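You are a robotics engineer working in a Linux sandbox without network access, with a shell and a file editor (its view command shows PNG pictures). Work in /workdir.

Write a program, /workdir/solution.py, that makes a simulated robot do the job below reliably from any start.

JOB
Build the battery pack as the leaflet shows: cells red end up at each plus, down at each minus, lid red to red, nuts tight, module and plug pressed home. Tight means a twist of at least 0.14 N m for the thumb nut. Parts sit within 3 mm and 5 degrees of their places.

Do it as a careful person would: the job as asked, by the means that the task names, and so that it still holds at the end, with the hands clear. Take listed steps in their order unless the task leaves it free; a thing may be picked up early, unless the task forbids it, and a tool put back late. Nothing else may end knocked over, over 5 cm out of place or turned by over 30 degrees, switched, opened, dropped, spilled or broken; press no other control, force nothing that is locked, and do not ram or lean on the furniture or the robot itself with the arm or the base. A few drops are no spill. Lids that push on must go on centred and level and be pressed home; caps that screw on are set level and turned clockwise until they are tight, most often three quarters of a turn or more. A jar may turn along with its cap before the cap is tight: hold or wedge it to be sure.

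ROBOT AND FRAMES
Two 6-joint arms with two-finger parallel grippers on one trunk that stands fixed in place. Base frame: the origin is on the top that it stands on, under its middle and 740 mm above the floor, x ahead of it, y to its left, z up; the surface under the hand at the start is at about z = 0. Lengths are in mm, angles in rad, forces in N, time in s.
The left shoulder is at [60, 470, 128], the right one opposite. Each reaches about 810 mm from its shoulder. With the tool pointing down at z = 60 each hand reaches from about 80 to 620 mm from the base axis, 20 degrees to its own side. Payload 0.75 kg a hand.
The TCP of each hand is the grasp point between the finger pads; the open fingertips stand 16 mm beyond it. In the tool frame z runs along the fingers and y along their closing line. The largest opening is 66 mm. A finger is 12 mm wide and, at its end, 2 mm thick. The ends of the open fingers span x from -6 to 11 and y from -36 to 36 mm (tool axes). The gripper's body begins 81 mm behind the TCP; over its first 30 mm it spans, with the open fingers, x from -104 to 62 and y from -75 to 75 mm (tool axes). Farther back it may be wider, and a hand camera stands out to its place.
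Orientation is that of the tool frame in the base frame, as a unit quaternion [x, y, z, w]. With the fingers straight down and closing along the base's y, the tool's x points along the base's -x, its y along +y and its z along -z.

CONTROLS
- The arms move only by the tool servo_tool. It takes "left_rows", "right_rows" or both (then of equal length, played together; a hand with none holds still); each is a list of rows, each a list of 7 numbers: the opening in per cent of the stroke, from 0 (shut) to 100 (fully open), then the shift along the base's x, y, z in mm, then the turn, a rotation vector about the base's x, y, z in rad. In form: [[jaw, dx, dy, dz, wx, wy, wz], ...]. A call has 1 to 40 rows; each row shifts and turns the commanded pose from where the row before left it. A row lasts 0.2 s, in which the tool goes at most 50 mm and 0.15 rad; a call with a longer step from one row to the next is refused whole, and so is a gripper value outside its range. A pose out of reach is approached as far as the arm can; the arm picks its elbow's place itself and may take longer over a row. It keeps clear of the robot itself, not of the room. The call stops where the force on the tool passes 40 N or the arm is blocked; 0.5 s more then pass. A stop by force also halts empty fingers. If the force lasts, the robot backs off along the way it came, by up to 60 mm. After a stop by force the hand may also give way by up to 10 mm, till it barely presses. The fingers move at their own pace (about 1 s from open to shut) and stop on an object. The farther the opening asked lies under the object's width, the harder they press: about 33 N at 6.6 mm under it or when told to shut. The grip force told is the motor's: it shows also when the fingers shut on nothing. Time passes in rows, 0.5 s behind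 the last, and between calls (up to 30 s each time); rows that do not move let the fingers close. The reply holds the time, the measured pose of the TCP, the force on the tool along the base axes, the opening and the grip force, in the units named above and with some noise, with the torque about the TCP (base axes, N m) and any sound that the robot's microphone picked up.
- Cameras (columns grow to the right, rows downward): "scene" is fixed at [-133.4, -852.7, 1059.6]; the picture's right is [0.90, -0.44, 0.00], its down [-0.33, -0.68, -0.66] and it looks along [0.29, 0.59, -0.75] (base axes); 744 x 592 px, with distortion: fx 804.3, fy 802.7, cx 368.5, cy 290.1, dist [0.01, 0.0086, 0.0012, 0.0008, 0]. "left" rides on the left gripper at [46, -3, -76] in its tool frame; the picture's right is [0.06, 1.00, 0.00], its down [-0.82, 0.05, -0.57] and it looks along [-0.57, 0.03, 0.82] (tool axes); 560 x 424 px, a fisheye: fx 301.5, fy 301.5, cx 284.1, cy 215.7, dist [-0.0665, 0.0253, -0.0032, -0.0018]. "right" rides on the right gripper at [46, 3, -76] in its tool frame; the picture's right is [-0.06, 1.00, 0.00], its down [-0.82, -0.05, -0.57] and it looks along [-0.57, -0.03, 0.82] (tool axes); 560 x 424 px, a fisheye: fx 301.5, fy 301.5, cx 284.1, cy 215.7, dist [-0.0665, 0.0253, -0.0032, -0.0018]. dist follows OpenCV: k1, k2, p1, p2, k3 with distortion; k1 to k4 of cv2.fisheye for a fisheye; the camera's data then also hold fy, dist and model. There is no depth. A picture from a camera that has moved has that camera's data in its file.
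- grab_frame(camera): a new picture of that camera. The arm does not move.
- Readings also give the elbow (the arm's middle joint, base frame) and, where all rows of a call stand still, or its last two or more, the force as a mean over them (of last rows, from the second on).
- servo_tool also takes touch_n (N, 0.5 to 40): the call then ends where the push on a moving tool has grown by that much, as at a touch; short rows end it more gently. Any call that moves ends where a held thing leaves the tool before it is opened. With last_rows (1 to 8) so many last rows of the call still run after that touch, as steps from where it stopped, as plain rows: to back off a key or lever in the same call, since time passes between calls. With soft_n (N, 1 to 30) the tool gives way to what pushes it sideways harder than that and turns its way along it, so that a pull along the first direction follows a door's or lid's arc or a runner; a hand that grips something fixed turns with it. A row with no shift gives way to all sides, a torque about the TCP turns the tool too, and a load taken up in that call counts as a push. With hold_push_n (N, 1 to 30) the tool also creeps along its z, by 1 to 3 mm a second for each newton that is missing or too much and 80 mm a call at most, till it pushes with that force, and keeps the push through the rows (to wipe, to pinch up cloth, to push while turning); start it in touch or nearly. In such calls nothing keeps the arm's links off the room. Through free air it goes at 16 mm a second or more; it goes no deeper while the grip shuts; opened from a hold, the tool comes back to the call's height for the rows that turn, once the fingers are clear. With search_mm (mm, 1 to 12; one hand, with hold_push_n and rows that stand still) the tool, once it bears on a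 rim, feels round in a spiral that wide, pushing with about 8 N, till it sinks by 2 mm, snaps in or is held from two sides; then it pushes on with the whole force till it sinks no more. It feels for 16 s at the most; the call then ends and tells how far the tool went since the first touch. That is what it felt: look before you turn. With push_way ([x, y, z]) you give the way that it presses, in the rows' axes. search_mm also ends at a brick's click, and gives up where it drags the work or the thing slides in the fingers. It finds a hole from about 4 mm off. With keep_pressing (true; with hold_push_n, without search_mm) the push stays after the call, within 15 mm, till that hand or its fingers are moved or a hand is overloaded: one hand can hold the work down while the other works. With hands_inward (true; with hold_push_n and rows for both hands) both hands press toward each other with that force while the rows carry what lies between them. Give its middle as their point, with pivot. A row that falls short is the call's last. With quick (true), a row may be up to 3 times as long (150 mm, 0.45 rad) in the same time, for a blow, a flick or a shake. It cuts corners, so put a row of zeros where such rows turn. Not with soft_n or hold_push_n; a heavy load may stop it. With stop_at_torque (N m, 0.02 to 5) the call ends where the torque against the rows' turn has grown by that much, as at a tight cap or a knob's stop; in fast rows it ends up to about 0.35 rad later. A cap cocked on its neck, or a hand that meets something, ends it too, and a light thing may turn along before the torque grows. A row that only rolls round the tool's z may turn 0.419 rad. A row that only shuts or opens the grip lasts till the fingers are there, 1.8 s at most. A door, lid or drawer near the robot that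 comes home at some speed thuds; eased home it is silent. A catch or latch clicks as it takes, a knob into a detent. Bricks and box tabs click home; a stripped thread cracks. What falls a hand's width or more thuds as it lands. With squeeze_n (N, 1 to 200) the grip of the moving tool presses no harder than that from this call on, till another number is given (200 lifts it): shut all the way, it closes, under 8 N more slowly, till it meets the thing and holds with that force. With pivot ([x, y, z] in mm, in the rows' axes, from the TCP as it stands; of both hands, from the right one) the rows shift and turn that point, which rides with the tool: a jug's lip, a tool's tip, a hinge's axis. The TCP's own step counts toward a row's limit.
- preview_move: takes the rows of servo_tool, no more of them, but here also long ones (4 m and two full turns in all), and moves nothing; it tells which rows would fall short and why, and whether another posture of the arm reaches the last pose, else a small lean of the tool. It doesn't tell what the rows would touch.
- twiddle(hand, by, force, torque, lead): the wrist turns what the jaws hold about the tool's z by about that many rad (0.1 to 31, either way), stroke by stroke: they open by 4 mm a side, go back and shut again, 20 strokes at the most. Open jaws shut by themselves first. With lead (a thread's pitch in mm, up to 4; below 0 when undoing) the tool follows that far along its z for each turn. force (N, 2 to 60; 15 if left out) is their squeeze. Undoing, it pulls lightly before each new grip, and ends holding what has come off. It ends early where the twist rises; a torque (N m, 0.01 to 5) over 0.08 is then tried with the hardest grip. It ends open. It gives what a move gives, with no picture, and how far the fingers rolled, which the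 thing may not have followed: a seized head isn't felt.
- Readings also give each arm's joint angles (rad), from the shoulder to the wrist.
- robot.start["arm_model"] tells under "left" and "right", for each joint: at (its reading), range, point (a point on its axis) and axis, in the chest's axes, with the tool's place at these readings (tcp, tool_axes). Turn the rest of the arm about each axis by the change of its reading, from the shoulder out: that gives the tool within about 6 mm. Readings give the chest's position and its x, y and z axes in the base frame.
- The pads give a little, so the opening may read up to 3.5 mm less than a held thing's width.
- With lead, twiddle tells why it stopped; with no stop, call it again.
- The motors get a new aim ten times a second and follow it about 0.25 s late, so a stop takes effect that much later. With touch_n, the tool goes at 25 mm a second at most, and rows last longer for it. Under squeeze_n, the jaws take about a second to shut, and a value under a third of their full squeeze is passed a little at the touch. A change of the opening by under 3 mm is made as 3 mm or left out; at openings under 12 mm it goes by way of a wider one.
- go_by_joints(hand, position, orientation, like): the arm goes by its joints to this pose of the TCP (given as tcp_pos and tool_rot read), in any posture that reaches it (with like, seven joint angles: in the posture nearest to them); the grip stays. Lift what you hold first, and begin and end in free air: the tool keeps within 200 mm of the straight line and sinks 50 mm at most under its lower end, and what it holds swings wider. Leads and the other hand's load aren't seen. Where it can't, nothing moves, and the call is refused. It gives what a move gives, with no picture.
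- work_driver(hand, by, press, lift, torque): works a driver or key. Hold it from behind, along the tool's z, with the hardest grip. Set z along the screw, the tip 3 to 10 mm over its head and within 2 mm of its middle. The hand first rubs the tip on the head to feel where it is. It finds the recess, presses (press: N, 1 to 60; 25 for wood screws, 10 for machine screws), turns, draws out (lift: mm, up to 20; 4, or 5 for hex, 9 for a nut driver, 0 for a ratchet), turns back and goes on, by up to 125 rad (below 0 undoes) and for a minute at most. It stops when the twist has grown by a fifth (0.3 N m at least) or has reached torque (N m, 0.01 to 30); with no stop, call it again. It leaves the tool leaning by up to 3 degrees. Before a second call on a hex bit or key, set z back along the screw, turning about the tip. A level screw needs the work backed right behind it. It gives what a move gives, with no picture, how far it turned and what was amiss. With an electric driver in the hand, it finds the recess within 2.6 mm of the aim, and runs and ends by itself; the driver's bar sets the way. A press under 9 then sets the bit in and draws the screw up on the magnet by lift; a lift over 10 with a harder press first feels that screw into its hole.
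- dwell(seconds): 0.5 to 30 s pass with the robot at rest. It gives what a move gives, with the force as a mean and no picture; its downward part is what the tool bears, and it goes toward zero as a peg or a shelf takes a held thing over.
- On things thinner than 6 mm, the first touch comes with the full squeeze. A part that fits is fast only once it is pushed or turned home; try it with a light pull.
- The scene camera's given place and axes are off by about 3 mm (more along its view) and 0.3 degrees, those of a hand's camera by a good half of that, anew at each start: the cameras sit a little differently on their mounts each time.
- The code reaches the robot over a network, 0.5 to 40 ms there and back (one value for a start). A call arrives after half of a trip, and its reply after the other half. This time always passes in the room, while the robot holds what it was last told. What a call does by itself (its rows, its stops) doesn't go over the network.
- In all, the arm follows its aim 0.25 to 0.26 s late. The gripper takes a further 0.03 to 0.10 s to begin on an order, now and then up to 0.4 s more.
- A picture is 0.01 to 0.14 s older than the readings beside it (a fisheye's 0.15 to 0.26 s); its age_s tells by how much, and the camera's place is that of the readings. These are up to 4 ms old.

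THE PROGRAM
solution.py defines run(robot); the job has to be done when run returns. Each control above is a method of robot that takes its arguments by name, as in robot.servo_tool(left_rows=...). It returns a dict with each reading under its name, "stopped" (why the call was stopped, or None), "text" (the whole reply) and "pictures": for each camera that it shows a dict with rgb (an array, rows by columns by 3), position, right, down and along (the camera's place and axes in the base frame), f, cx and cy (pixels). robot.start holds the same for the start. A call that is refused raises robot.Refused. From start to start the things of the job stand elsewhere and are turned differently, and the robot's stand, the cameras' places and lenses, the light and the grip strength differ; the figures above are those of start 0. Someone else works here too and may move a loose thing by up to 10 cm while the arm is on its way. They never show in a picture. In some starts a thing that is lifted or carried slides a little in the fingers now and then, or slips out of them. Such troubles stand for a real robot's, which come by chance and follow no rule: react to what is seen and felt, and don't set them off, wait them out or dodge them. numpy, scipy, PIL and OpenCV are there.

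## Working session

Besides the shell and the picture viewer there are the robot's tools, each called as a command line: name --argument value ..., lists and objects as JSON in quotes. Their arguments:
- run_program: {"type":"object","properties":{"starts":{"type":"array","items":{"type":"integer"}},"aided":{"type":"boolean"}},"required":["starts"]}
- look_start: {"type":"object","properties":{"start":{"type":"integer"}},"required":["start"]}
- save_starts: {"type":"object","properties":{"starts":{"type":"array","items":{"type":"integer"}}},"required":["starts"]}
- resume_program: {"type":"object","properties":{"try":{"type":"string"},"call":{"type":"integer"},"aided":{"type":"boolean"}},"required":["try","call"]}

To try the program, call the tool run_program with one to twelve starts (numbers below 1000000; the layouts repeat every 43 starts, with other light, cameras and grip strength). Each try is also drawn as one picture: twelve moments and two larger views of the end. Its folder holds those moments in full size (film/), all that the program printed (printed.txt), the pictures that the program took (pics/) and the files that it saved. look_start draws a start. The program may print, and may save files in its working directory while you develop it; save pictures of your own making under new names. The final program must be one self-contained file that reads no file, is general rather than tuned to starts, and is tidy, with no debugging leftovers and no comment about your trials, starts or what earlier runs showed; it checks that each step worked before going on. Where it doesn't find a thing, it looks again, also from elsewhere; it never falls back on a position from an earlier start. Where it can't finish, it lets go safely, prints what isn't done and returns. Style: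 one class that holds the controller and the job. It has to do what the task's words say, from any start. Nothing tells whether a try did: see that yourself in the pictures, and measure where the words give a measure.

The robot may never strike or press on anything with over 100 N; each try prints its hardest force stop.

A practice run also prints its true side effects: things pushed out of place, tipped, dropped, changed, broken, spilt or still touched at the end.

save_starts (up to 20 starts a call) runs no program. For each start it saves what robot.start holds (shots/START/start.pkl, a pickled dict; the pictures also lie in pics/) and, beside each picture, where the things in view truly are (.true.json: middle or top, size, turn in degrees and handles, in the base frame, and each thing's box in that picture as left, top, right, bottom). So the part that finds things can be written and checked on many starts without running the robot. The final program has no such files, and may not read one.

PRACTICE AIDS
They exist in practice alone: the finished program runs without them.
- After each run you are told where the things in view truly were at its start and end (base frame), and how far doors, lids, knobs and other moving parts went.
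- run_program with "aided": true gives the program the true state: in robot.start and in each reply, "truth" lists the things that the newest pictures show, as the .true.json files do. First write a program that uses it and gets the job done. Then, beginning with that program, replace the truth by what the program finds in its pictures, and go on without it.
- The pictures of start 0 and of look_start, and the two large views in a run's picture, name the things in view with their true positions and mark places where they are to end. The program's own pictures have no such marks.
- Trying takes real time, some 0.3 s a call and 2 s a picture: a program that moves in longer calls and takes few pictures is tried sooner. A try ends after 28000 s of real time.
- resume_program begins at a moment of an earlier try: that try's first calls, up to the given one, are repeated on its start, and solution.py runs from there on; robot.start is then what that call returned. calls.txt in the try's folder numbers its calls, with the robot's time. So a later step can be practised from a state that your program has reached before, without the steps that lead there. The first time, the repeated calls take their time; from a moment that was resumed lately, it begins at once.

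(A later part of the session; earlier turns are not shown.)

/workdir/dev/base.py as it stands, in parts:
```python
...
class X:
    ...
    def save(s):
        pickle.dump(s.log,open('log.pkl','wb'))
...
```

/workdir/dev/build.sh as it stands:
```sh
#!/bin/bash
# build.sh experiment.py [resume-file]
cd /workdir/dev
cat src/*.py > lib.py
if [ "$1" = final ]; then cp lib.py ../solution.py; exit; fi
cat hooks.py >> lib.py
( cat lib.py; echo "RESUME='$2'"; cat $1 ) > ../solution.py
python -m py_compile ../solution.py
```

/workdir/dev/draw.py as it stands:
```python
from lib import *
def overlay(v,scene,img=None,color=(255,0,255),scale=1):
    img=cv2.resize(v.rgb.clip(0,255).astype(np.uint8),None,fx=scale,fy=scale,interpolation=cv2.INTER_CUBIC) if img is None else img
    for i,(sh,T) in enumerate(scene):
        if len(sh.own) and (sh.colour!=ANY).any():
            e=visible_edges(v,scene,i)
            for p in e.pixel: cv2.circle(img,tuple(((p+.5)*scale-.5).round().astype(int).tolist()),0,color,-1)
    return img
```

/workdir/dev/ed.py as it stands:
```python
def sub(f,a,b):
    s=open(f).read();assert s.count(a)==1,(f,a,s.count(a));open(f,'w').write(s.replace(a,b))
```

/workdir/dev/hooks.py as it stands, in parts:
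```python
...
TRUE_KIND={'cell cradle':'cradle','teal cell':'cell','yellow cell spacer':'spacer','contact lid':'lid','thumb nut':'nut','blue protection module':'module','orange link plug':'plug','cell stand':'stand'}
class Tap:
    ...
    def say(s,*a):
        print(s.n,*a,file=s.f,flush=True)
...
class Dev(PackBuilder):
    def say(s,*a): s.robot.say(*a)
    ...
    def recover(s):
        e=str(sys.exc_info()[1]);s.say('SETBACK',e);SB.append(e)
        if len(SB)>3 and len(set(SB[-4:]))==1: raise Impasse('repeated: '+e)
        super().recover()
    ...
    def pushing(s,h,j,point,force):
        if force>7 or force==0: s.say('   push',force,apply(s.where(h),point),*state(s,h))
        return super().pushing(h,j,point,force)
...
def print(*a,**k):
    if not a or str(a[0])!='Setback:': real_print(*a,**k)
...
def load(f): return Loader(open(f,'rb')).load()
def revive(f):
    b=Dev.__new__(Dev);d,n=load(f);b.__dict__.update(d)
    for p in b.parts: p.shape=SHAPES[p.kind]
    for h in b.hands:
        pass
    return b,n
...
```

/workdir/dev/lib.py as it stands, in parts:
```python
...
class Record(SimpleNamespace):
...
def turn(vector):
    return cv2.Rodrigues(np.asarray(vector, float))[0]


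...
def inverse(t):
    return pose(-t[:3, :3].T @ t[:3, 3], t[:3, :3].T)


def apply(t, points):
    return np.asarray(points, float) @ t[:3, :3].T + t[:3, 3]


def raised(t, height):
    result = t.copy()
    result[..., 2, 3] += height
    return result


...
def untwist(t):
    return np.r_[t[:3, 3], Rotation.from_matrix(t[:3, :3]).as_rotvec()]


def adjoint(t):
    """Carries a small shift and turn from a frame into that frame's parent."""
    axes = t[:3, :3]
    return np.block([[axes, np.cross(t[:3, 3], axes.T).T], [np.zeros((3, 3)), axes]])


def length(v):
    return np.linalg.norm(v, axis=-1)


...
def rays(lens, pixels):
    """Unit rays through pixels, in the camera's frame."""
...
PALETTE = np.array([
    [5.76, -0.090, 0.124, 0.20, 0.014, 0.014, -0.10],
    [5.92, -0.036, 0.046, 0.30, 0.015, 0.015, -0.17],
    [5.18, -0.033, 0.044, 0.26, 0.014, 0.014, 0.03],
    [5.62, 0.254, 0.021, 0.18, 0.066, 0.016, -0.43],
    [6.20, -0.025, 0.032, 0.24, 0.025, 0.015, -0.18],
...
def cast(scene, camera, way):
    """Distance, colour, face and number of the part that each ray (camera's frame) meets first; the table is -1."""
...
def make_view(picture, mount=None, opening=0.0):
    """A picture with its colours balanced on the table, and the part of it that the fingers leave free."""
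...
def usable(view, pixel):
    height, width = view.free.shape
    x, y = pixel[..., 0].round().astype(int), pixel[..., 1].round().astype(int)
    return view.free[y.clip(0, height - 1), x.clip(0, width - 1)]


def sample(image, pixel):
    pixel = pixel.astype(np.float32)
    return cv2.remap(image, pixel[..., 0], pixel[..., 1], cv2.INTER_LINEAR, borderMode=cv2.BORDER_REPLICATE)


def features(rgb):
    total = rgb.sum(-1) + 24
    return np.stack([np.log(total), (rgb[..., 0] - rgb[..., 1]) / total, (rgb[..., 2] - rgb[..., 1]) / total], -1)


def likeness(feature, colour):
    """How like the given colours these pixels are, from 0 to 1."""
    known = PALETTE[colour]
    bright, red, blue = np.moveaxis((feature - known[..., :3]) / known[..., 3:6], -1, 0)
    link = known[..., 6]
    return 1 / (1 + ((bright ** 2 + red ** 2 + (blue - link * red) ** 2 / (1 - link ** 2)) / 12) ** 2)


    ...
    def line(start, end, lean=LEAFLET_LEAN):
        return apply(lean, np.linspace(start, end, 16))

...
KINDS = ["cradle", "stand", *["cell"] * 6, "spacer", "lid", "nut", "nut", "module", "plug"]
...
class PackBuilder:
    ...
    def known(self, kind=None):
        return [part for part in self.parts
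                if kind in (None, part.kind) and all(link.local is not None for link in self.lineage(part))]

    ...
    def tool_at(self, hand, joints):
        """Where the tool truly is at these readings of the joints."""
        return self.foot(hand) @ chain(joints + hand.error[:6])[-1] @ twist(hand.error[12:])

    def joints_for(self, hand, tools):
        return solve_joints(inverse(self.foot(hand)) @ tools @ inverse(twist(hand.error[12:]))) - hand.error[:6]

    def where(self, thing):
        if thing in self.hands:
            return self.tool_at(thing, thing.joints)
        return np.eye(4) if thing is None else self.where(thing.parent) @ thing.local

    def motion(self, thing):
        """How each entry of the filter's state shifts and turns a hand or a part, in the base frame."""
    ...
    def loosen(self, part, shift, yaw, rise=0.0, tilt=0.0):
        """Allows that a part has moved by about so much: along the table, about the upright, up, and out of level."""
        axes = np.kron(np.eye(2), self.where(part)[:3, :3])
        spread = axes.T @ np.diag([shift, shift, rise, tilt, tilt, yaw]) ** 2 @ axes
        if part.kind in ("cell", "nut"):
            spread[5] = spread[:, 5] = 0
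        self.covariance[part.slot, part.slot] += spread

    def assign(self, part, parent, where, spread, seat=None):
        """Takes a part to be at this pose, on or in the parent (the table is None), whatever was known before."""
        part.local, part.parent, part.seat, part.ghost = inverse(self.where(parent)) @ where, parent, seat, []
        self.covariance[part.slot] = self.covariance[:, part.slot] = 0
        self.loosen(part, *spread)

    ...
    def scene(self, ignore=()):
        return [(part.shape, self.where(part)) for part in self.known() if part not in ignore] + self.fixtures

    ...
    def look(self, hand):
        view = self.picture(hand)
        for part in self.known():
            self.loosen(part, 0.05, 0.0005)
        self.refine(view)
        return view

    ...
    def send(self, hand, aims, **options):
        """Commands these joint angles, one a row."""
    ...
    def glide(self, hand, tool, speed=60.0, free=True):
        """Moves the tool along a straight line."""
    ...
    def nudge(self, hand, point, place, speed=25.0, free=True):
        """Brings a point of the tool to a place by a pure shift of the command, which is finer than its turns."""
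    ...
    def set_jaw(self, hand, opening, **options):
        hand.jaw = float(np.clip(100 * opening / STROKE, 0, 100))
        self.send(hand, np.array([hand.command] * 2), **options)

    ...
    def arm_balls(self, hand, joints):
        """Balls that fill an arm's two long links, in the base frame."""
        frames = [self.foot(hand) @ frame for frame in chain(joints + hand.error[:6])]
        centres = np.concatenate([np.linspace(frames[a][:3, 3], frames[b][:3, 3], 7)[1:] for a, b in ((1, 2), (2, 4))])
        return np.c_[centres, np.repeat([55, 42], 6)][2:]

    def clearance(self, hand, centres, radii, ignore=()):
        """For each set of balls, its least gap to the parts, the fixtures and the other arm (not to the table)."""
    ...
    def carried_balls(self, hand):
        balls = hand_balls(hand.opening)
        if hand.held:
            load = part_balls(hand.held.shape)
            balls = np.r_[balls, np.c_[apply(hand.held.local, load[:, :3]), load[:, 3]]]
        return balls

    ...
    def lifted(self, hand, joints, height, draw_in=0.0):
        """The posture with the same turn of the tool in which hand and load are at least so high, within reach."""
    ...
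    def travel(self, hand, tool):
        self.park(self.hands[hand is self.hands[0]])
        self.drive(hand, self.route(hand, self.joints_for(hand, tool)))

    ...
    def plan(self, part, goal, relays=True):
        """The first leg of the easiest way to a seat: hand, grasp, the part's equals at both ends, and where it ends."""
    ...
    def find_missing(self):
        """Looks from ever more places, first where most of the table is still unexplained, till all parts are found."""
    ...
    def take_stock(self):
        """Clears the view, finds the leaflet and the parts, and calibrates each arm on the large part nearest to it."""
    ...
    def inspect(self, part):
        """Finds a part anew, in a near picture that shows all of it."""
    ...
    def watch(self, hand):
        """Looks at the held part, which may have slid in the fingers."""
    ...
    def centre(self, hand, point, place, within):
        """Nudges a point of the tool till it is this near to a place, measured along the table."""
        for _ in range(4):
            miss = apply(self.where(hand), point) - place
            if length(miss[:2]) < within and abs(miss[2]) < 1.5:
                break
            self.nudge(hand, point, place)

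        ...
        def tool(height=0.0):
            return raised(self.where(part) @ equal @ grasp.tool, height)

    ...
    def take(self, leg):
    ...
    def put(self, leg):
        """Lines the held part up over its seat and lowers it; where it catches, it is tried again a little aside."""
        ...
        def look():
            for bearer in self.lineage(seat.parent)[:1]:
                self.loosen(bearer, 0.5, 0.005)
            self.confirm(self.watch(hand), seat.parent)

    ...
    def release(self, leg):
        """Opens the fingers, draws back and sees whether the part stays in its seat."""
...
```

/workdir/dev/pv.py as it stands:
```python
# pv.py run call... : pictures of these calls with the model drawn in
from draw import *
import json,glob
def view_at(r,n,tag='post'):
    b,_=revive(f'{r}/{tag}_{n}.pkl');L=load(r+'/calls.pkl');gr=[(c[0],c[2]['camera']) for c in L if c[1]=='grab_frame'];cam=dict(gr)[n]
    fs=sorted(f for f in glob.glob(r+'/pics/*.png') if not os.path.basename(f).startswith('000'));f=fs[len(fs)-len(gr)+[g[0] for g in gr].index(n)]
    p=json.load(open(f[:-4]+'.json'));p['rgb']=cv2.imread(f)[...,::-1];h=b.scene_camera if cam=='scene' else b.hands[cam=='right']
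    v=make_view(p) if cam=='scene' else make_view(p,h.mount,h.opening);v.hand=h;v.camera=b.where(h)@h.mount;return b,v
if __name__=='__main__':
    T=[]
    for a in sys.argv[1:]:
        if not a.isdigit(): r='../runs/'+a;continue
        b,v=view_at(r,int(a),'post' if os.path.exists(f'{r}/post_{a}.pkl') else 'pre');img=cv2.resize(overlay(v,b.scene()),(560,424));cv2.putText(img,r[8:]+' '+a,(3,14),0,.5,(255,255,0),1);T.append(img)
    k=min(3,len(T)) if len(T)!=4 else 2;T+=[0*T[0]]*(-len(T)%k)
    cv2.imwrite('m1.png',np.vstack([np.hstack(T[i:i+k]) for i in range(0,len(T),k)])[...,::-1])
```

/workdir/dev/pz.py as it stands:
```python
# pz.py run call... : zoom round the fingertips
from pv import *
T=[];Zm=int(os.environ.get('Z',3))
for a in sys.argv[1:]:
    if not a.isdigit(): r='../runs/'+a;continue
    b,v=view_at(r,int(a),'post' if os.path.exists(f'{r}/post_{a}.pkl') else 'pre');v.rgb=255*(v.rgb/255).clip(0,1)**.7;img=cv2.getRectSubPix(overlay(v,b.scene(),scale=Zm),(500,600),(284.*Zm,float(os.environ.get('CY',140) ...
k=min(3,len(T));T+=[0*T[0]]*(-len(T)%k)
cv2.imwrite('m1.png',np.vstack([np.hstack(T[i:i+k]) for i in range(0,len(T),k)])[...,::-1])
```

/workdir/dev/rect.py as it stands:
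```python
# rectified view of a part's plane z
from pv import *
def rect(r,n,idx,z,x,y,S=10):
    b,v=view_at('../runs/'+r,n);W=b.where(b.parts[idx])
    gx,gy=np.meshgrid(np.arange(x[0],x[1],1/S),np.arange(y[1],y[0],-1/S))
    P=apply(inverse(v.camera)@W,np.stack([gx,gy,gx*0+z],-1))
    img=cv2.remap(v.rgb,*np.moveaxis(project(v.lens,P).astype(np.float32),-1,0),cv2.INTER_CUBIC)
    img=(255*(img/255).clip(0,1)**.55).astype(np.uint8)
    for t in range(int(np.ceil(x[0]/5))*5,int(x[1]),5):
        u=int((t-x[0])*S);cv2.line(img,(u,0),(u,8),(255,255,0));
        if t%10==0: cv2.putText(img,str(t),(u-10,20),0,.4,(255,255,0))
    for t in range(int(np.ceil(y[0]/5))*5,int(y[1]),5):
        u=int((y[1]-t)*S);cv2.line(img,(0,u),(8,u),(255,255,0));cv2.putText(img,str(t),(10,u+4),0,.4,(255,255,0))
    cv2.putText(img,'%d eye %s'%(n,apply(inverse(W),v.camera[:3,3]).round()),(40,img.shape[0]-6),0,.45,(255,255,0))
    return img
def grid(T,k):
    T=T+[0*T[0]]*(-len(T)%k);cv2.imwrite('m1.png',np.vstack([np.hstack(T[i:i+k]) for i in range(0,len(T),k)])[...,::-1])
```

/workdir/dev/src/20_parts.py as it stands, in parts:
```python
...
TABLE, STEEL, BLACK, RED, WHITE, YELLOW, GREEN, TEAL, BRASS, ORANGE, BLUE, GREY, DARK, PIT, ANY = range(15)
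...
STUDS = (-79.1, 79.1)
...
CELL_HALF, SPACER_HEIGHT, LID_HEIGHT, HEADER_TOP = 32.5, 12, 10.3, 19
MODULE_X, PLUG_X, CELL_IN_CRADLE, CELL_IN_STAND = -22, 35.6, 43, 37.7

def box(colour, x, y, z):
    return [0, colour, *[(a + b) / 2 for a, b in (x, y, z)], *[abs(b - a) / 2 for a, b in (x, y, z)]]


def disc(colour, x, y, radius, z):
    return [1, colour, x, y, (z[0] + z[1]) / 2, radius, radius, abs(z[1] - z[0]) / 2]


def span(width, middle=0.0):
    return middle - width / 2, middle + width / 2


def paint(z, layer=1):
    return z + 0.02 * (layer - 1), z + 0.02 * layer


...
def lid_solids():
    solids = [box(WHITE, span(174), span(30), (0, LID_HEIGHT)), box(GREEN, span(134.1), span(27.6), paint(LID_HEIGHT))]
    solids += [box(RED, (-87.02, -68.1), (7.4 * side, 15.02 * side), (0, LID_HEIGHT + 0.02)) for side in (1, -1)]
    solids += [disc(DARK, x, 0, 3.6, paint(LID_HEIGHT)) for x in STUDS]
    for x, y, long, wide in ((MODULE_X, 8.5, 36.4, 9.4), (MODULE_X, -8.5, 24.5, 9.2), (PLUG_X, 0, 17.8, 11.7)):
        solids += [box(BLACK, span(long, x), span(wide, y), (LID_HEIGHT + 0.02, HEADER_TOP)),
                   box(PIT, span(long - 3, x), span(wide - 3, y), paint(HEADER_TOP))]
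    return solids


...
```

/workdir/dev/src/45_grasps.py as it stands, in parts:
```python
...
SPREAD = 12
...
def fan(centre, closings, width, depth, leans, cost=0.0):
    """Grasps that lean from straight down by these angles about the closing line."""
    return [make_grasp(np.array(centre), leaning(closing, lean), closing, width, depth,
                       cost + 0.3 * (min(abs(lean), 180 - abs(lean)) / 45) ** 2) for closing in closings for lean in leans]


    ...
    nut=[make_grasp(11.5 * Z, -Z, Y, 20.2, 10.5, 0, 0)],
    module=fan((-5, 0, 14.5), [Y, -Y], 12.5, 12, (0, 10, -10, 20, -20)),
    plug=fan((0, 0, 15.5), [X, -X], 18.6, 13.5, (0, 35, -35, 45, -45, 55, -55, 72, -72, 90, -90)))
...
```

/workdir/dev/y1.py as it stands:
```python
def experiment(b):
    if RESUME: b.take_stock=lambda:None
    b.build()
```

View /workdir/dev/m1.png

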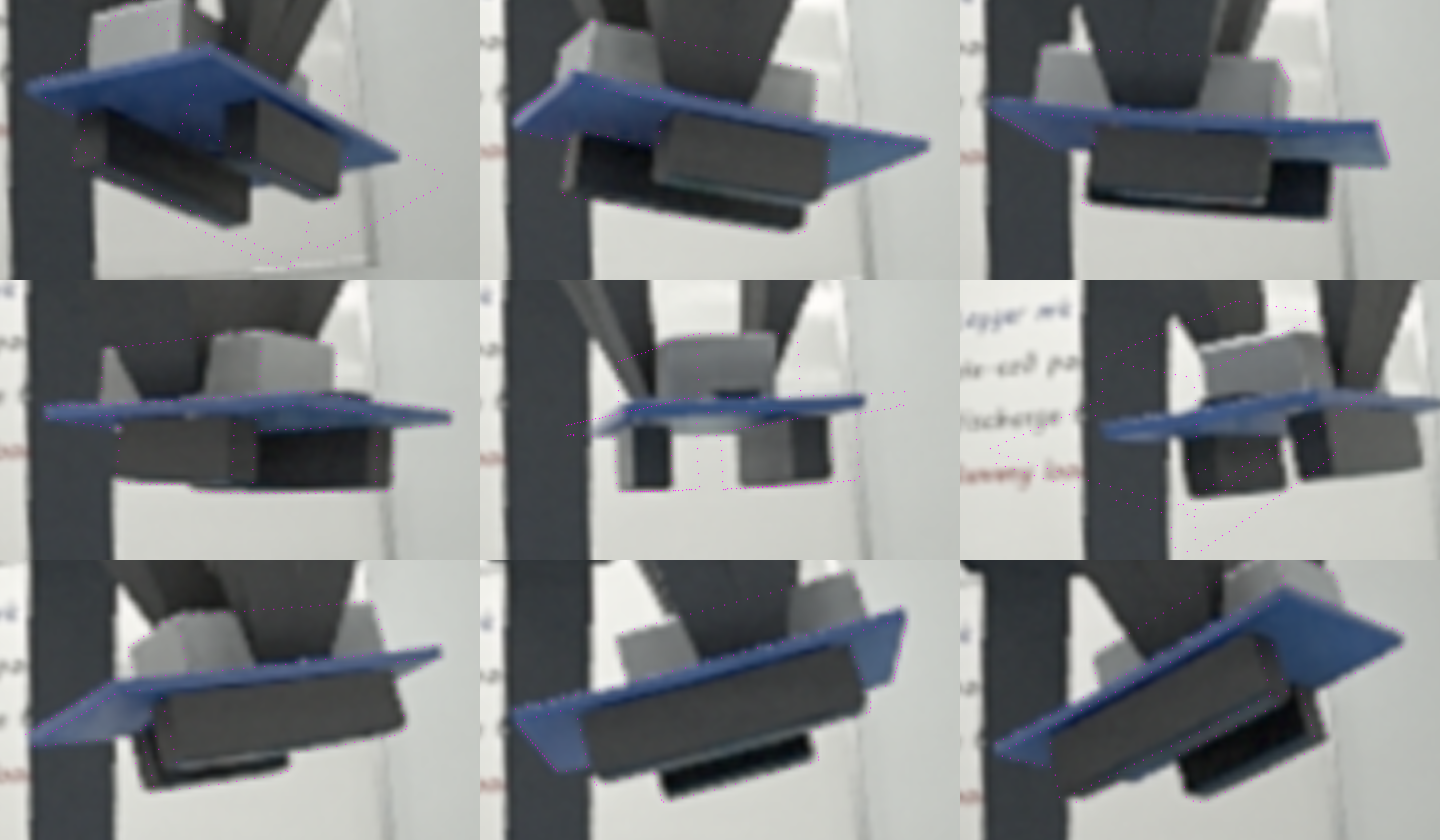

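```bash
cd /workdir/dev; export OMP_NUM_THREADS=1; cat > rel.py <<'E'
# rel.py run childidx parentidx from to : estimated and true pose of child in parent at each picture
from pv import *
r='../runs/'+sys.argv[1];ci,pi,a,z=map(int,sys.argv[2:6])
for n,name,k,rep in load(r+'/calls.pkl'):
    if name=='grab_frame' and a<=n<=z and os.path.exists(f'{r}/post_{n}.pkl'):
        b,_=revive(f'{r}/post_{n}.pkl');c,p=b.parts[ci],b.parts[pi]
        if c not in b.known(): continue
        e=inverse(b.where(p))@b.where(c);T={}
        for q in (c,p):
            t=[t for t in rep.get('truth',[]) if TRUE_KIND.get(t['name'])==q.kind]
            if t: T[q]=min(t,key=lambda t:length(np.array(t['centre'])-b.where(q)[:3,3]))
        s=''
        if len(T)==2:
            d=turn(-Z*np.radians(T[p]['yaw']))@(np.array(T[c]['centre'])-T[p]['centre'])+p.shape.middle;s='true %s yaw %d tilt %d'%(d.round(1),(T[c]['yaw']-T[p]['yaw']+180)%360-180,T[c]['tilt'])
        J=adjoint(inverse(b.where(c)))@(b.motion(c)-b.motion(p));sd=np.sqrt(np.diag(J@b.covariance@J.T))*[1,1,1,57,57,57]
        print(n,apply(e,c.shape.middle).round(1),np.degrees(untwist(e)[3:]).round(1),'sd',sd.round(1),s)
E
python rel.py 026_start21 12 9 600 680; python rel.py 026_start4 12 9 636 680
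```

```text
601 [ 140.8 -271.6  -34. ] [   0.7    1.4 -173.2] sd [0.7 0.5 0.6 0.5 0.5 0.4] true [ 137.2 -273.9  -27.5] yaw -174 tilt 0
604 [-15.2  -0.9  70.8] [0.6 0.5 0.1] sd [0.3 0.3 0.3 0.5 0.4 0.3] true [-15.2  -0.2  70.5] yaw -1 tilt 1
606 [-21.9   3.7  36.6] [ 0.1  0.2 -0.4] sd [0.2 0.2 0.3 0.4 0.3 0.3] true [-21.7   4.6  35.5] yaw -1 tilt 1
612 [-22.6  -0.8  37.1] [0.  0.3 0.1] sd [0.2 0.2 0.3 0.4 0.3 0.2] true [-22.9  -0.3  37.5] yaw -1 tilt 1
619 [-22.2   1.9  37.2] [ 0.2 -0.2  0. ] sd [0.2 0.2 0.3 0.3 0.3 0.2] true [-21.8   2.3  37.5] yaw -1 tilt 1
625 [-26.   -0.6  38.2] [ 0.   0.3 -0.1] sd [0.2 0.2 0.3 0.3 0.3 0.2] true [-26.4   0.3  38.5] yaw -1 tilt 1
631 [-21.2   1.5  39.2] [ 0.1  0.  -0.1] sd [0.2 0.2 0.3 0.3 0.3 0.2] true [-21.8   2.3  39.5] yaw -1 tilt 1
637 [-24.1  -0.5  36.9] [-0.2 -0.1  0. ] sd [0.2 0.2 0.2 0.3 0.3 0.2] true [-24.2   0.2  37.5] yaw -1 tilt 1
644 [-21.4   1.7  37.9] [ 0.4  0.3 -0. ] sd [0.2 0.2 0.3 0.3 0.3 0.2] true [-21.8   2.3  38.5] yaw -1 tilt 1
651 [-21.3  -2.1  51.6] [-0.3 -0.2 -0. ] sd [0.2 0.2 0.3 0.3 0.3 0.2] true [-21.1  -1.7  51.5] yaw -1 tilt 1
653 [-23.9  -0.1  41. ] [-0.1  0.1  0.2] sd [0.2 0.2 0.2 0.3 0.3 0.2] true [-24.2   0.2  41.5] yaw 0 tilt 1
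661 [-22.7   0.3  35.9] [ 0.  -0.1 -0. ] sd [0.2 0.2 0.3 0.3 0.3 0.1] true [-23.3   0.6  36.5] yaw -1 tilt 1
665 [-22.5  -0.3  26.8] [ 0.6  0.7 -0.1] sd [0.2 0.1 0.2 0.2 0.3 0.1] true [-22.9  -0.3  27.5] yaw -1 tilt 1
669 [-22.1  -0.   26.4] [ 1.4 -1.1  0.5] sd [0.4 0.2 0.7 0.6 0.9 0.3] true [-26.4   0.3  28.5] yaw -1 tilt 26
636 [-418.5   49.8  -26.8] [  -0.5    0.4 -162.4] sd [0.8 1.  0.7 0.6 0.5 0.4] true [-418.2   50.3  -26.5] yaw -162 tilt 0
639 [-24.1  -6.9  62.8] [-0.5 -0.3  0.6] sd [0.3 0.3 0.3 0.5 0.4 0.3] true [-24.1  -6.6  62.5] yaw 0 tilt 1
641 [-21.3  -1.9  39. ] [ 0.1 -0.1 -0.5] sd [0.2 0.2 0.3 0.4 0.4 0.2] true [-21.   -1.6  38.5] yaw -1 tilt 0
645 [-21.8   0.1  27.1] [ 0.3 -0.2  0. ] sd [0.2 0.2 0.3 0.3 0.3 0.2] true [-21.    0.4  27.5] yaw 0 tilt 1
649 [-22.1   0.4  26.2] [ 1.2 -0.2  0.2] sd [0.4 0.3 0.7 0.6 1.  0.4] true [-25.    0.4  28.5] yaw -2 tilt 26
652 [-22.4   0.4  26.4] [ 1.4 -0.7  0.2] sd [0.3 0.2 0.6 0.5 0.9 0.3] true [-25.    0.4  28.5] yaw -2 tilt 26
654 [-22.5   0.4  26.9] [ 1.1 -1.   0.3] sd [0.2 0.2 0.4 0.4 0.8 0.2] true [-25.    0.4  28.5] yaw -2 tilt 26
665 [-22.5   0.2  28.8] [ 1.3 -2.4  1.1] sd [0.3 0.2 0.6 0.6 1.1 0.4] true [-25.   -0.6  28.5] yaw 0 tilt 26
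669 [-22.5   0.2  28.8] [ 1.3 -2.4  1.1] sd [0.3 0.2 0.6 0.6 1.1 0.4] true [-25.   -0.6  28.5] yaw 0 tilt 26
```

```bash
cd /workdir/dev; python - <<'E'
from ed import sub
sub('src/45_grasps.py','module=fan((-5, 0, 14.5)','module=fan((0, 0, 14.5)')
sub('src/20_parts.py','= -22, 35.6, 43, 37.7','= -22, 36, 43, 37.7')
E
cat > y2.py <<'E'
def rep(b,h,part,seat,last,tag):
    e=untwist(inverse(b.where(seat.parent)@seat.local@last)@b.where(part))*[1,1,1,57,57,57]
    b.say('##',tag,e.round(1),'F',h.force.round(0),[(t['centre'],t['tilt']) for t in b.robot.truth if TRUE_KIND.get(t['name']) in (part.kind,'lid')])
def insert(b,part,seat):
    b.inspect(part)
    while 1:
        leg=b.plan(part,seat);b.say('leg',leg.cost,leg.grasp.tool[2,2]);b.take(leg)
        if leg.seat is seat: break
        b.put(leg);b.release(leg)
    h=leg.hand
    place=lambda z: raised(b.where(seat.parent)@seat.local@leg.last,z)
    b.travel(h,place(35)@inverse(part.local));b.loosen(b.lid,.5,.005);b.watch(h)
    b.glide(h,place(13)@inverse(part.local));b.watch(h)
    b.glide(h,place(9)@inverse(part.local),20)
    b.centre(h,part.local[:3,3],place(7)[:3,3],.5);b.watch(h);rep(b,h,part,seat,leg.last,'above')
    b.nudge(h,part.local[:3,3],place(2)[:3,3],free=False);b.loosen(b.lid,.5,.005);b.watch(h);rep(b,h,part,seat,leg.last,'touch')
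    for f in (8,14,20,26,32,38,44,0):
        b.send(h,np.linspace(h.command,b.pushing(h,h.joints,part.local[:3,3],f),4)[[1,2,3,3,3]]);rep(b,h,part,seat,leg.last,'kin %d'%f)
        b.loosen(b.lid,.5,.005);b.watch(h);rep(b,h,part,seat,leg.last,'vis %d'%f)
    b.set_jaw(h,leg.grasp.width+SPREAD);w=b.where(part);h.held=None;b.assign(part,b.lid,w,(.5,.01,1,.02),seat)
    b.glide(h,raised(b.where(h),40));b.look(h);rep(b,h,part,seat,leg.last,'released')
def experiment(b):
    b.take_stock();b.find_missing();b.inspect(b.lid)
    for i,k in ((12,-2),(13,-1)):
        try: insert(b,b.parts[i],b.steps[k].seat)
        except Setback as e: b.say('SB',e);b.recover()
E
./build.sh y2.py
```

```text
(no output)
```

run_program --starts '[21,7]' --aided true

```text
start 21: the program ran to its end; ended at 183 s after 97 calls; force stops 1, the hardest at 45 N; side effects: link plug is still touched; picture: runs/029_start21/film.png
truly, at the start (base frame, mm): cell cradle middle [299.0, 63.0, 45.0], turned 159.0 degrees; teal cell middle [207.0, 226.0, 38.0], turned -113.0 degrees; teal cell middle [185.0, 276.0, 38.0], turned -63.0 degrees; teal cell middle [155.0, 207.0, 38.0], turned -13.0 degrees; teal cell middle [170.0, 242.0, 38.0], turned 37.0 degrees; teal cell middle [310.0, 260.0, 9.0], turned -53.0 degrees; teal cell middle [192.0, 191.0, 38.0], turned 137.0 degrees; yellow cell spacer middle [95.0, 7.0, 6.0], turned -101.0 degrees; contact lid middle [185.0, -131.0, 10.0], turned -87.0 degrees; thumb nut middle [271.0, -171.0, 8.0], turned 92.0 degrees; thumb nut middle [369.0, -113.0, 8.0], turned -42.0 degrees; blue protection module middle [290.0, 374.0, 9.0], turned -18.0 degrees; orange link plug middle [440.0, -201.0, 6.0], turned -79.0 degrees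; battery pack leaflet middle [537.0, 96.0, 133.0], turned -95.0 degrees; cell stand middle [188.0, 234.0, 10.0], turned -113.0 degrees
truly, at the end (base frame, mm): cell cradle middle [299.0, 63.0, 45.0], turned 159.0 degrees; teal cell middle [207.0, 226.0, 38.0], turned -113.0 degrees; teal cell middle [185.0, 276.0, 38.0], turned -63.0 degrees; teal cell middle [155.0, 207.0, 38.0], turned -13.0 degrees; teal cell middle [170.0, 242.0, 38.0], turned 37.0 degrees; teal cell middle [310.0, 260.0, 9.0], turned -53.0 degrees; teal cell middle [192.0, 191.0, 38.0], turned 137.0 degrees; yellow cell spacer middle [95.0, 7.0, 6.0], turned -101.0 degrees; contact lid middle [184.0, -130.0, 116.0], turned -86.0 degrees; thumb nut middle [271.0, -171.0, 8.0], turned 92.0 degrees; thumb nut middle [369.0, -113.0, 8.0], turned -42.0 degrees; blue protection module middle [183.0, -108.0, 127.0], turned -85.0 degrees; orange link plug middle [187.0, -166.0, 134.0], turned 94.0 degrees; cell stand middle [188.0, 234.0, 10.0], turned -113.0 degrees; battery pack leaflet middle [537.0, 96.0, 133.0], turned -95.0 degrees
1 setbacks; real 105 s

start 7: the program ran to its end; ended at 130 s after 63 calls; force stops 1, the hardest at 44 N; side effects: contact lid is still touched; link plug is still touched; picture: runs/029_start7/film.png
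truly, at the start (base frame, mm): cell cradle middle [241.0, 64.0, 45.0], turned 63.0 degrees; teal cell middle [331.0, 300.0, 9.0], turned 168.0 degrees; teal cell middle [221.0, 322.0, 38.0], turned -44.0 degrees; teal cell middle [216.0, 246.0, 38.0], turned 6.0 degrees; teal cell middle [219.0, 284.0, 38.0], turned 56.0 degrees; teal cell middle [261.0, 319.0, 38.0], turned 106.0 degrees; teal cell middle [256.0, 243.0, 38.0], turned 156.0 degrees; yellow cell spacer middle [120.0, -54.0, 6.0], turned 92.0 degrees; contact lid middle [223.0, -165.0, 10.0], turned -108.0 degrees; thumb nut middle [344.0, -61.0, 8.0], turned -90.0 degrees; thumb nut middle [419.0, -108.0, 8.0], turned -54.0 degrees; blue protection module middle [287.0, 465.0, 9.0], turned -44.0 degrees; orange link plug middle [427.0, -158.0, 6.0], turned -31.0 degrees; battery pack leaflet middle [495.0, 144.0, 133.0], turned -86.0 degrees; cell stand middle [239.0, 283.0, 10.0], turned -94.0 degrees
truly, at the end (base frame, mm): cell cradle middle [241.0, 64.0, 45.0], turned 63.0 degrees; teal cell middle [331.0, 300.0, 9.0], turned 168.0 degrees; teal cell middle [221.0, 322.0, 38.0], turned -44.0 degrees; teal cell middle [216.0, 246.0, 38.0], turned 6.0 degrees; teal cell middle [219.0, 284.0, 38.0], turned 56.0 degrees; teal cell middle [261.0, 319.0, 38.0], turned 106.0 degrees; teal cell middle [256.0, 243.0, 38.0], turned 156.0 degrees; yellow cell spacer middle [120.0, -54.0, 6.0], turned 92.0 degrees; contact lid middle [223.0, -165.0, 117.0], turned -108.0 degrees; thumb nut middle [344.0, -61.0, 8.0], turned -90.0 degrees; thumb nut middle [419.0, -108.0, 8.0], turned -54.0 degrees; blue protection module middle [288.0, 466.0, 9.0], turned -44.0 degrees; orange link plug middle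 [213.0, -199.0, 135.0], turned 73.0 degrees; cell stand middle [239.0, 283.0, 10.0], turned -94.0 degrees; battery pack leaflet middle [495.0, 144.0, 133.0], turned -86.0 degrees
2 setbacks; real 66 s
```

```bash
cd /workdir/runs; for r in 029_start21 029_start7; do grep "##\|leg\|SB\| ! " $r/log.txt | cut -c1-260 | sed 's/\.0,/,/g; s/\.0\]/]/g'; done; python - <<'E'
import pickle
L=pickle.load(open('029_start21/calls.pkl','rb'))
for n,name,k,r in L:
    if 'heard' in r['text'] or 'click' in r['text']: print(n,[l for l in r['text'].split('\n') if 'heard' in l])
E
```

```text
1 ! go_by_joints [] None
3 ! go_by_joints [] None
15 leg 0.2408221970477612 -0.984807753012208
32 ## above [ 1.3  0.2  7.5  0.1 -0.2 -0.2] F [ 1. -6. -0.] [([185, -131, 10], 0), ([184, -111, 32], 0)]
34 ## touch [ 1.3  0.   4.4  0.1 -0.1 -0.2] F [ 2. -7.  0.] [([185, -131, 10], 0), ([184, -110, 29], 0)]
35 ## kin 8 [-0.8 -0.6  3.1 -0.3  0.2  0. ] F [ 1. -2.  5.] [([185, -131, 10], 0), ([184, -109, 27], 0)]
36 ## vis 8 [-0.2  0.   3.  -0.2  0.2 -0. ] F [ 1. -2.  5.] [([185, -131, 10], 0), ([184, -109, 27], 0)]
37 ## kin 14 [-1.  -0.3  1.  -0.3  0.2  0.2] F [ 2. -8.  9.] [([185, -131, 10], 0), ([184, -108, 25], 0)]
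38 ## vis 14 [-0.6  0.   1.  -0.2  0.2  0.3] F [ 2. -8.  9.] [([185, -131, 10], 0), ([184, -108, 25], 0)]
39 ## kin 20 [-1.  -0.6 -0.  -0.4  0.2  0.4] F [ 0. -3. 11.] [([185, -130, 10], 0), ([184, -108, 24], 0)]
40 ## vis 20 [-0.5  0.  -0.2 -0.3  0.1  0.4] F [ 0. -3. 11.] [([185, -130, 10], 0), ([184, -108, 24], 0)]
41 ## kin 26 [-1.5 -0.9 -3.6 -0.5  0.4  0.3] F [ 2. -6. 16.] [([185, -130, 10], 0), ([184, -107, 20], 0)]
42 ## vis 26 [-0.7 -0.  -3.9 -0.4  0.5  0.3] F [ 2. -6. 16.] [([185, -130, 10], 0), ([184, -107, 20], 0)]
43 ## kin 32 [-0.9 -0.8 -3.6 -0.5  0.5  0.8] F [-0. -2. 20.] [([185, -130, 10], 0), ([184, -107, 20], 0)]
44 ## vis 32 [-0.6 -0.1 -3.8 -0.4  0.4  0.8] F [-0. -2. 20.] [([185, -130, 10], 0), ([184, -107, 20], 0)]
45 ## kin 38 [-0.7 -0.7 -3.7 -0.5  0.3  0.8] F [ 0. -4. 24.] [([185, -130, 10], 0), ([184, -107, 20], 0)]
46 ## vis 38 [-0.6 -0.1 -3.8 -0.4  0.4  0.8] F [ 0. -4. 24.] [([185, -130, 10], 0), ([184, -107, 20], 0)]
47 ## kin 44 [-0.8 -0.5 -3.8 -0.5  0.3  1. ] F [ 1. -7. 30.] [([185, -130, 10], 0), ([184, -107, 20], 0)]
48 ## vis 44 [-0.7 -0.1 -3.9 -0.4  0.4  1. ] F [ 1. -7. 30.] [([185, -130, 10], 0), ([184, -107, 20], 0)]
49 ## kin 0 [-1.5 -0.8 -3.3 -0.5  0.4  1.5] F [-0.  3. -1.] [([185, -129, 10], 0), ([184, -107, 20], 0)]
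50 ## vis 0 [-0.7 -0.1 -3.5 -0.5  0.6  1.2] F [-0.  3. -1.] [([185, -129, 10], 0), ([184, -107, 20], 0)]
53 ## released [-0.2 -0.3 -3.7 -0.7  0.3  1. ] F [ 2.  0. -2.] [([185, -129, 10], 0), ([184, -106, 20], 0)]
56 leg 1.4359546931883793 -0.5735764363510462
80 ## above [-0.1 -1.5  8.2 -0.3 -0.7 -0.1] F [-0. -1. -1.] [([185, -129, 10], 0), ([187, -165, 39], 1)]
82 ## touch [-1.6 -0.9  4.3 -0.3  0.2 -0. ] F [-2. -1.  3.] [([184, -129, 10], 0), ([187, -163, 35], 1)]
83 ## kin 8 [-0.9 -0.9  3.4 -0.2  0.2 -0.2] F [ 1. -2.  6.] [([184, -129, 10], 0), ([187, -164, 34], 1)]
84 ## vis 8 [-1.4 -0.9  4.1 -0.2  0.1 -0.2] F [ 1. -2.  6.] [([184, -129, 10], 0), ([187, -164, 34], 1)]
85 ## kin 14 [-0.7 -0.8  3.1 -0.2  0.1 -0.3] F [ 0. -2. 15.] [([184, -129, 10], 0), ([187, -164, 34], 1)]
86 ## vis 14 [-1.  -1.6  4.  -0.2 -0.  -0.1] F [ 0. -2. 15.] [([184, -129, 10], 0), ([187, -164, 34], 1)]
87 ## kin 20 [-0.8 -1.7  3.1 -0.2  0.  -0.1] F [ 0. -4. 21.] [([184, -129, 10], 0), ([187, -164, 34], 1)]
88 ## vis 20 [-0.9 -1.7  3.8 -0.1 -0.1 -0. ] F [ 0. -4. 21.] [([184, -129, 10], 0), ([187, -164, 34], 1)]
89 ## kin 26 [-0.6 -1.7  2.8 -0.1 -0.  -0.2] F [-0. -3. 25.] [([184, -129, 10], 0), ([187, -164, 34], 1)]
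90 ## vis 26 [-0.8 -1.6  3.6 -0.2 -0.   0. ] F [-0. -3. 25.] [([184, -129, 10], 0), ([187, -164, 34], 1)]
91 ## kin 32 [ 0.2 -2.7 -3.8 -1.5 -0.3 -0.1] F [ 3. -1. 20.] [([184, -129, 10], 0), ([187, -165, 27], 2)]
92 ## vis 32 [ 0.  -1.9 -3.2 -1.8 -0.2  0.1] F [ 3. -1. 20.] [([184, -129, 10], 0), ([187, -165, 27], 2)]
93 ## kin 38 [ 0.  -2.1 -4.8 -2.2  0.   0. ] F [-2. -7. 38.] [([184, -129, 10], 0), ([186, -165, 27], 0)]
94 ## vis 38 [-0.2 -1.9 -3.3 -1.6 -0.   0.1] F [-2. -7. 38.] [([184, -129, 10], 0), ([186, -165, 27], 0)]
95 ! servo_tool ["right joints allow a turn about the tool's z of: [0.524, -5.411]", 'stops so far: 1, the hardest at 45 N', 'stopped in row 3 (right hand): the force on the tool passed its limit at 45 N (the readings are from after the stop); the commanded po
95 SB the right arm was stopped: stopped in row 3 (right hand): the force on the tool passed its limit at 45 N (the readings are from after the stop); the commanded pose is now the measured one
97 ! go_by_joints ['stops so far: 1, the hardest at 45 N'] None
1 ! go_by_joints [] None
3 ! go_by_joints [] None
16 leg 0.5420245374616257 -0.9396926207859084
25 SB the fingers missed the module
28 leg 1.5847154360958513 -0.5735764363510462
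48 ## above [ 0.4 -0.7  7.5  0.1 -0.   0.2] F [0. 1. 2.] [([223, -165, 10], 0), ([213, -199, 38], 1)]
50 ## touch [ 0.  -0.2  2.9 -0.2 -0.3  0.4] F [-0.  1.  5.] [([224, -165, 10], 0), ([213, -199, 34], 0)]
51 ## kin 8 [-0.3  0.6  2.2 -0.1 -0.4  0.6] F [-0. -0.  8.] [([224, -165, 10], 0), ([213, -199, 33], 0)]
52 ## vis 8 [ 0.1 -0.2  2.1 -0.3 -0.4  0.7] F [-0. -0.  8.] [([224, -165, 10], 0), ([213, -199, 33], 0)]
53 ## kin 14 [-0.3  0.7 -3.4  0.7 -0.5  0.6] F [2. 0. 8.] [([224, -165, 10], 0), ([213, -199, 27], 1)]
54 ## vis 14 [ 0.1  0.  -3.5  0.6 -0.5  0.6] F [2. 0. 8.] [([224, -165, 10], 0), ([213, -199, 27], 1)]
55 ## kin 20 [ 0.2  0.8 -3.9  0.7 -0.8  1.2] F [-3. -3. 24.] [([224, -165, 10], 0), ([213, -199, 27], 1)]
56 ## vis 20 [ 0.4  0.3 -3.9  2.8 -0.6  1. ] F [-3. -3. 24.] [([224, -165, 10], 0), ([213, -199, 27], 1)]
57 ## kin 26 [ 0.   1.6 -4.7  3.1 -0.8  1.1] F [-3. -3. 30.] [([224, -165, 10], 0), ([213, -199, 27], 0)]
58 ## vis 26 [ 0.6  2.1 -3.9  5.5 -0.7  1.1] F [-3. -3. 30.] [([224, -165, 10], 0), ([213, -199, 27], 0)]
59 ## kin 32 [ 0.2  3.  -4.1  5.9 -1.   1.5] F [-3. -5. 38.] [([224, -165, 10], 0), ([213, -199, 27], 0)]
60 ## vis 32 [ 0.6  2.1 -4.1  6.  -0.9  1.4] F [-3. -5. 38.] [([224, -165, 10], 0), ([213, -199, 27], 0)]
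61 ! servo_tool ["right joints allow a turn about the tool's z of: [0.524, -5.411]", 'stops so far: 1, the hardest at 44 N', 'stopped in row 3 (right hand): the force on the tool passed its limit at 44 N (the readings are from after the stop); the commanded po
61 SB the right arm was stopped: stopped in row 3 (right hand): the force on the tool passed its limit at 44 N (the readings are from after the stop); the commanded pose is now the measured one
63 ! go_by_joints ['stops so far: 1, the hardest at 44 N'] None
41 ['heard: snap']
91 ['heard: snap']
```

```bash
cd /workdir/dev; export OMP_NUM_THREADS=1; Z=3 CY=165 python pz.py 026_start0 294 302 308; python - <<'E'
from pv import *
b,_=revive('../runs/026_start4/ck_334.pkl');h=b.hands[0];o=b.hands[1]
print(b.where(h)[:3,3],h.joints,o.joints,b.where(o)[:3,3],b.fixtures[-1][1][:3,3])
leg=b.plan(h.held,b.steps[8].seat);seat=leg.seat
t=raised(b.where(seat.parent)@seat.local@leg.last,32)@inverse(h.held.local);g=b.joints_for(h,t);print(g)
def gapsalong(path):
    hand=h;self=b
    points = np.array([hand.joints, *path])
    points = np.concatenate([np.linspace(a, b, 3 + int(length(b - a) / 0.05)) for a, b in zip(points, points[1:])])
    balls, tools = self.carried_balls(hand), np.array([self.tool_at(hand, joints) for joints in points])
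    links = np.array([self.arm_balls(hand, joints) for joints in points])
    centres = np.concatenate([[apply(tool, balls[:, :3]) for tool in tools], links[..., :3]], 1)
    radii = np.r_[balls[:, 3], links[0, :, 3]]
    print(np.minimum(self.clearance(hand, centres, radii, [hand.held]), (centres[..., 2] - radii).min(1)).round()[::2])
for hd in ((120,0),(130,60)): gapsalong([b.lifted(h,h.joints,*hd),b.lifted(h,g,*hd),g])
E
```

```text
[375.36   2.74  54.58] [-0.99  0.87  0.76  0.04  1.56  0.04] [ 0.   -0.35  1.89 -0.    1.59 -0.  ] [ 319.62 -475.34  239.93] [465.63  39.12   0.  ]
[-1.09  0.18  1.62  0.04  1.37  0.01]
[12. 12. 13. 13. 14. 15. 17. 19. 22. 25. 27. 31. 34. 35. 35. 32. 31. 31.]
[12. 12. 13. 15. 18. 21. 22. 25. 29. 32. 36. 39. 43. 46. 48. 51. 52. 53. 51. 43. 35. 31.]
```

View /workdir/dev/m1.png

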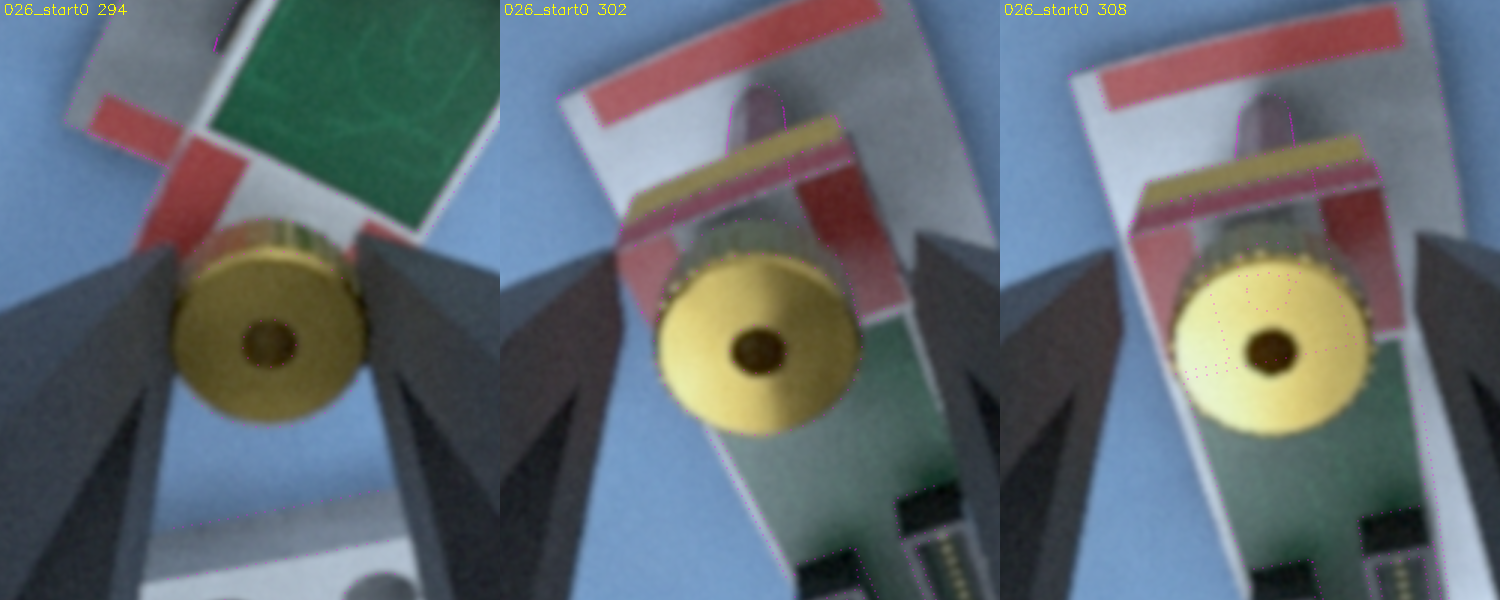

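```bash
cd /workdir/dev; export OMP_NUM_THREADS=1; python - <<'E'
from ed import sub
sub('src/20_parts.py',"""    solids += [disc(DARK, x, 0, 3.6, paint(LID_HEIGHT)) for x in STUDS]
""","""    solids += [box(RED, (-87.04, -86.6), span(30.06), (0, LID_HEIGHT - 0.02))]
    solids += [disc(DARK, x, 0, 3.6, paint(LID_HEIGHT)) for x in STUDS]
""")
sub('src/20_parts.py',"(PLUG_X, 0, 17.8, 11.7)","(PLUG_X, 0, 18.2, 11.7)")
E
./build.sh y1.py; cat > pal2.py <<'E'
from pv import *
import glob
rng=np.random.default_rng(0);out=[]
for r in sys.argv[1:]:
    r='../runs/'+r;L=load(r+'/calls.pkl');gr=[(c[0],c[2]['camera']) for c in L if c[1]=='grab_frame']
    fs=sorted(f for f in glob.glob(r+'/pics/*.png') if not os.path.basename(f).startswith('000'));fs=fs[len(fs)-len(gr):]
    for (n,cam),f in zip(gr,fs):
        if cam=='scene' or not os.path.exists(f'{r}/post_{n}.pkl'): continue
        b,_=revive(f'{r}/post_{n}.pkl');p=json.load(open(f[:-4]+'.json'));p['rgb']=cv2.imread(f)[...,::-1];h=b.hands[cam=='right']
        v=make_view(p,h.mount,h.opening);v.camera=b.where(h)@h.mount;sc=b.scene();kn=b.known()
        pix=rng.uniform((0,0),(560,424),(5000,2));pix=pix[usable(v,pix)]
        R=[cast(sc,v.camera,rays(v.lens,pix+d)) for d in ((0,0),(2.5,0),(-2.5,0),(0,2.5),(0,-2.5))]
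        ok=np.all([(x[1]==R[0][1])&(x[3]==R[0][3]) for x in R],0)&(R[0][1]!=ANY)
        good=np.array([bool(q.match and q.match>.35) or q.kind=='nut' and bool(q.match) for q in kn]+[False]*(len(sc)-len(kn))+[True])
        ok&=good[R[0][3]]&((R[0][3]>=0)|(rng.random(len(pix))<.03))
        kind=np.array([KINDS.index(q.kind) for q in kn]+[-1]*(len(sc)-len(kn)+1))
        F=features(sample(v.rgb,pix[ok][None])[0]);out.append(np.c_[F,R[0][1][ok],R[0][2][ok],kind[R[0][3][ok]]])
np.save('pal2.npy',np.concatenate(out))
E
time python pal2.py 026_start4 026_start21 026_start7 026_start0 029_start7 029_start21; python - <<'E'
from rect import *
D=np.load('pal2.npy');names='TABLE STEEL BLACK RED WHITE YELLOW GREEN TEAL BRASS ORANGE BLUE GREY DARK PIT'.split();T=[]
for c,nm in enumerate(names):
    d=D[D[:,3]==c];im=np.zeros((230,460,3),np.uint8)
    for k in (1,2):
        H=np.histogram2d(d[:,0],d[:,k],230,[[3.5,6.9],[-.4,.45]])[0][::-1];im[:,230*k-230:230*k]=(255*np.log1p(H)/np.log1p(H.max()))[...,None]
        P=PALETTE[c];cv2.ellipse(im,(int(230*k-230+(P[k]+.4)/.85*230),int((6.9-P[0])/3.4*230)),(int(P[3+k]*3.4/.85*230),int(P[3]*3.4/3.4*230)),0,0,360,(255,0,0));cv2.line(im,(230*k-230+108,0),(230*k-230+108,230),(0,90,0))
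    cv2.putText(im,'%s %d %.2f'%(nm,len(d),likeness(d[:,:3],c).mean()),(2,224),0,.45,(255,255,0));T.append(im)
grid(T,4)
E
```

```text
real	0m17.291s
user	0m15.494s
sys	0m1.182s
```

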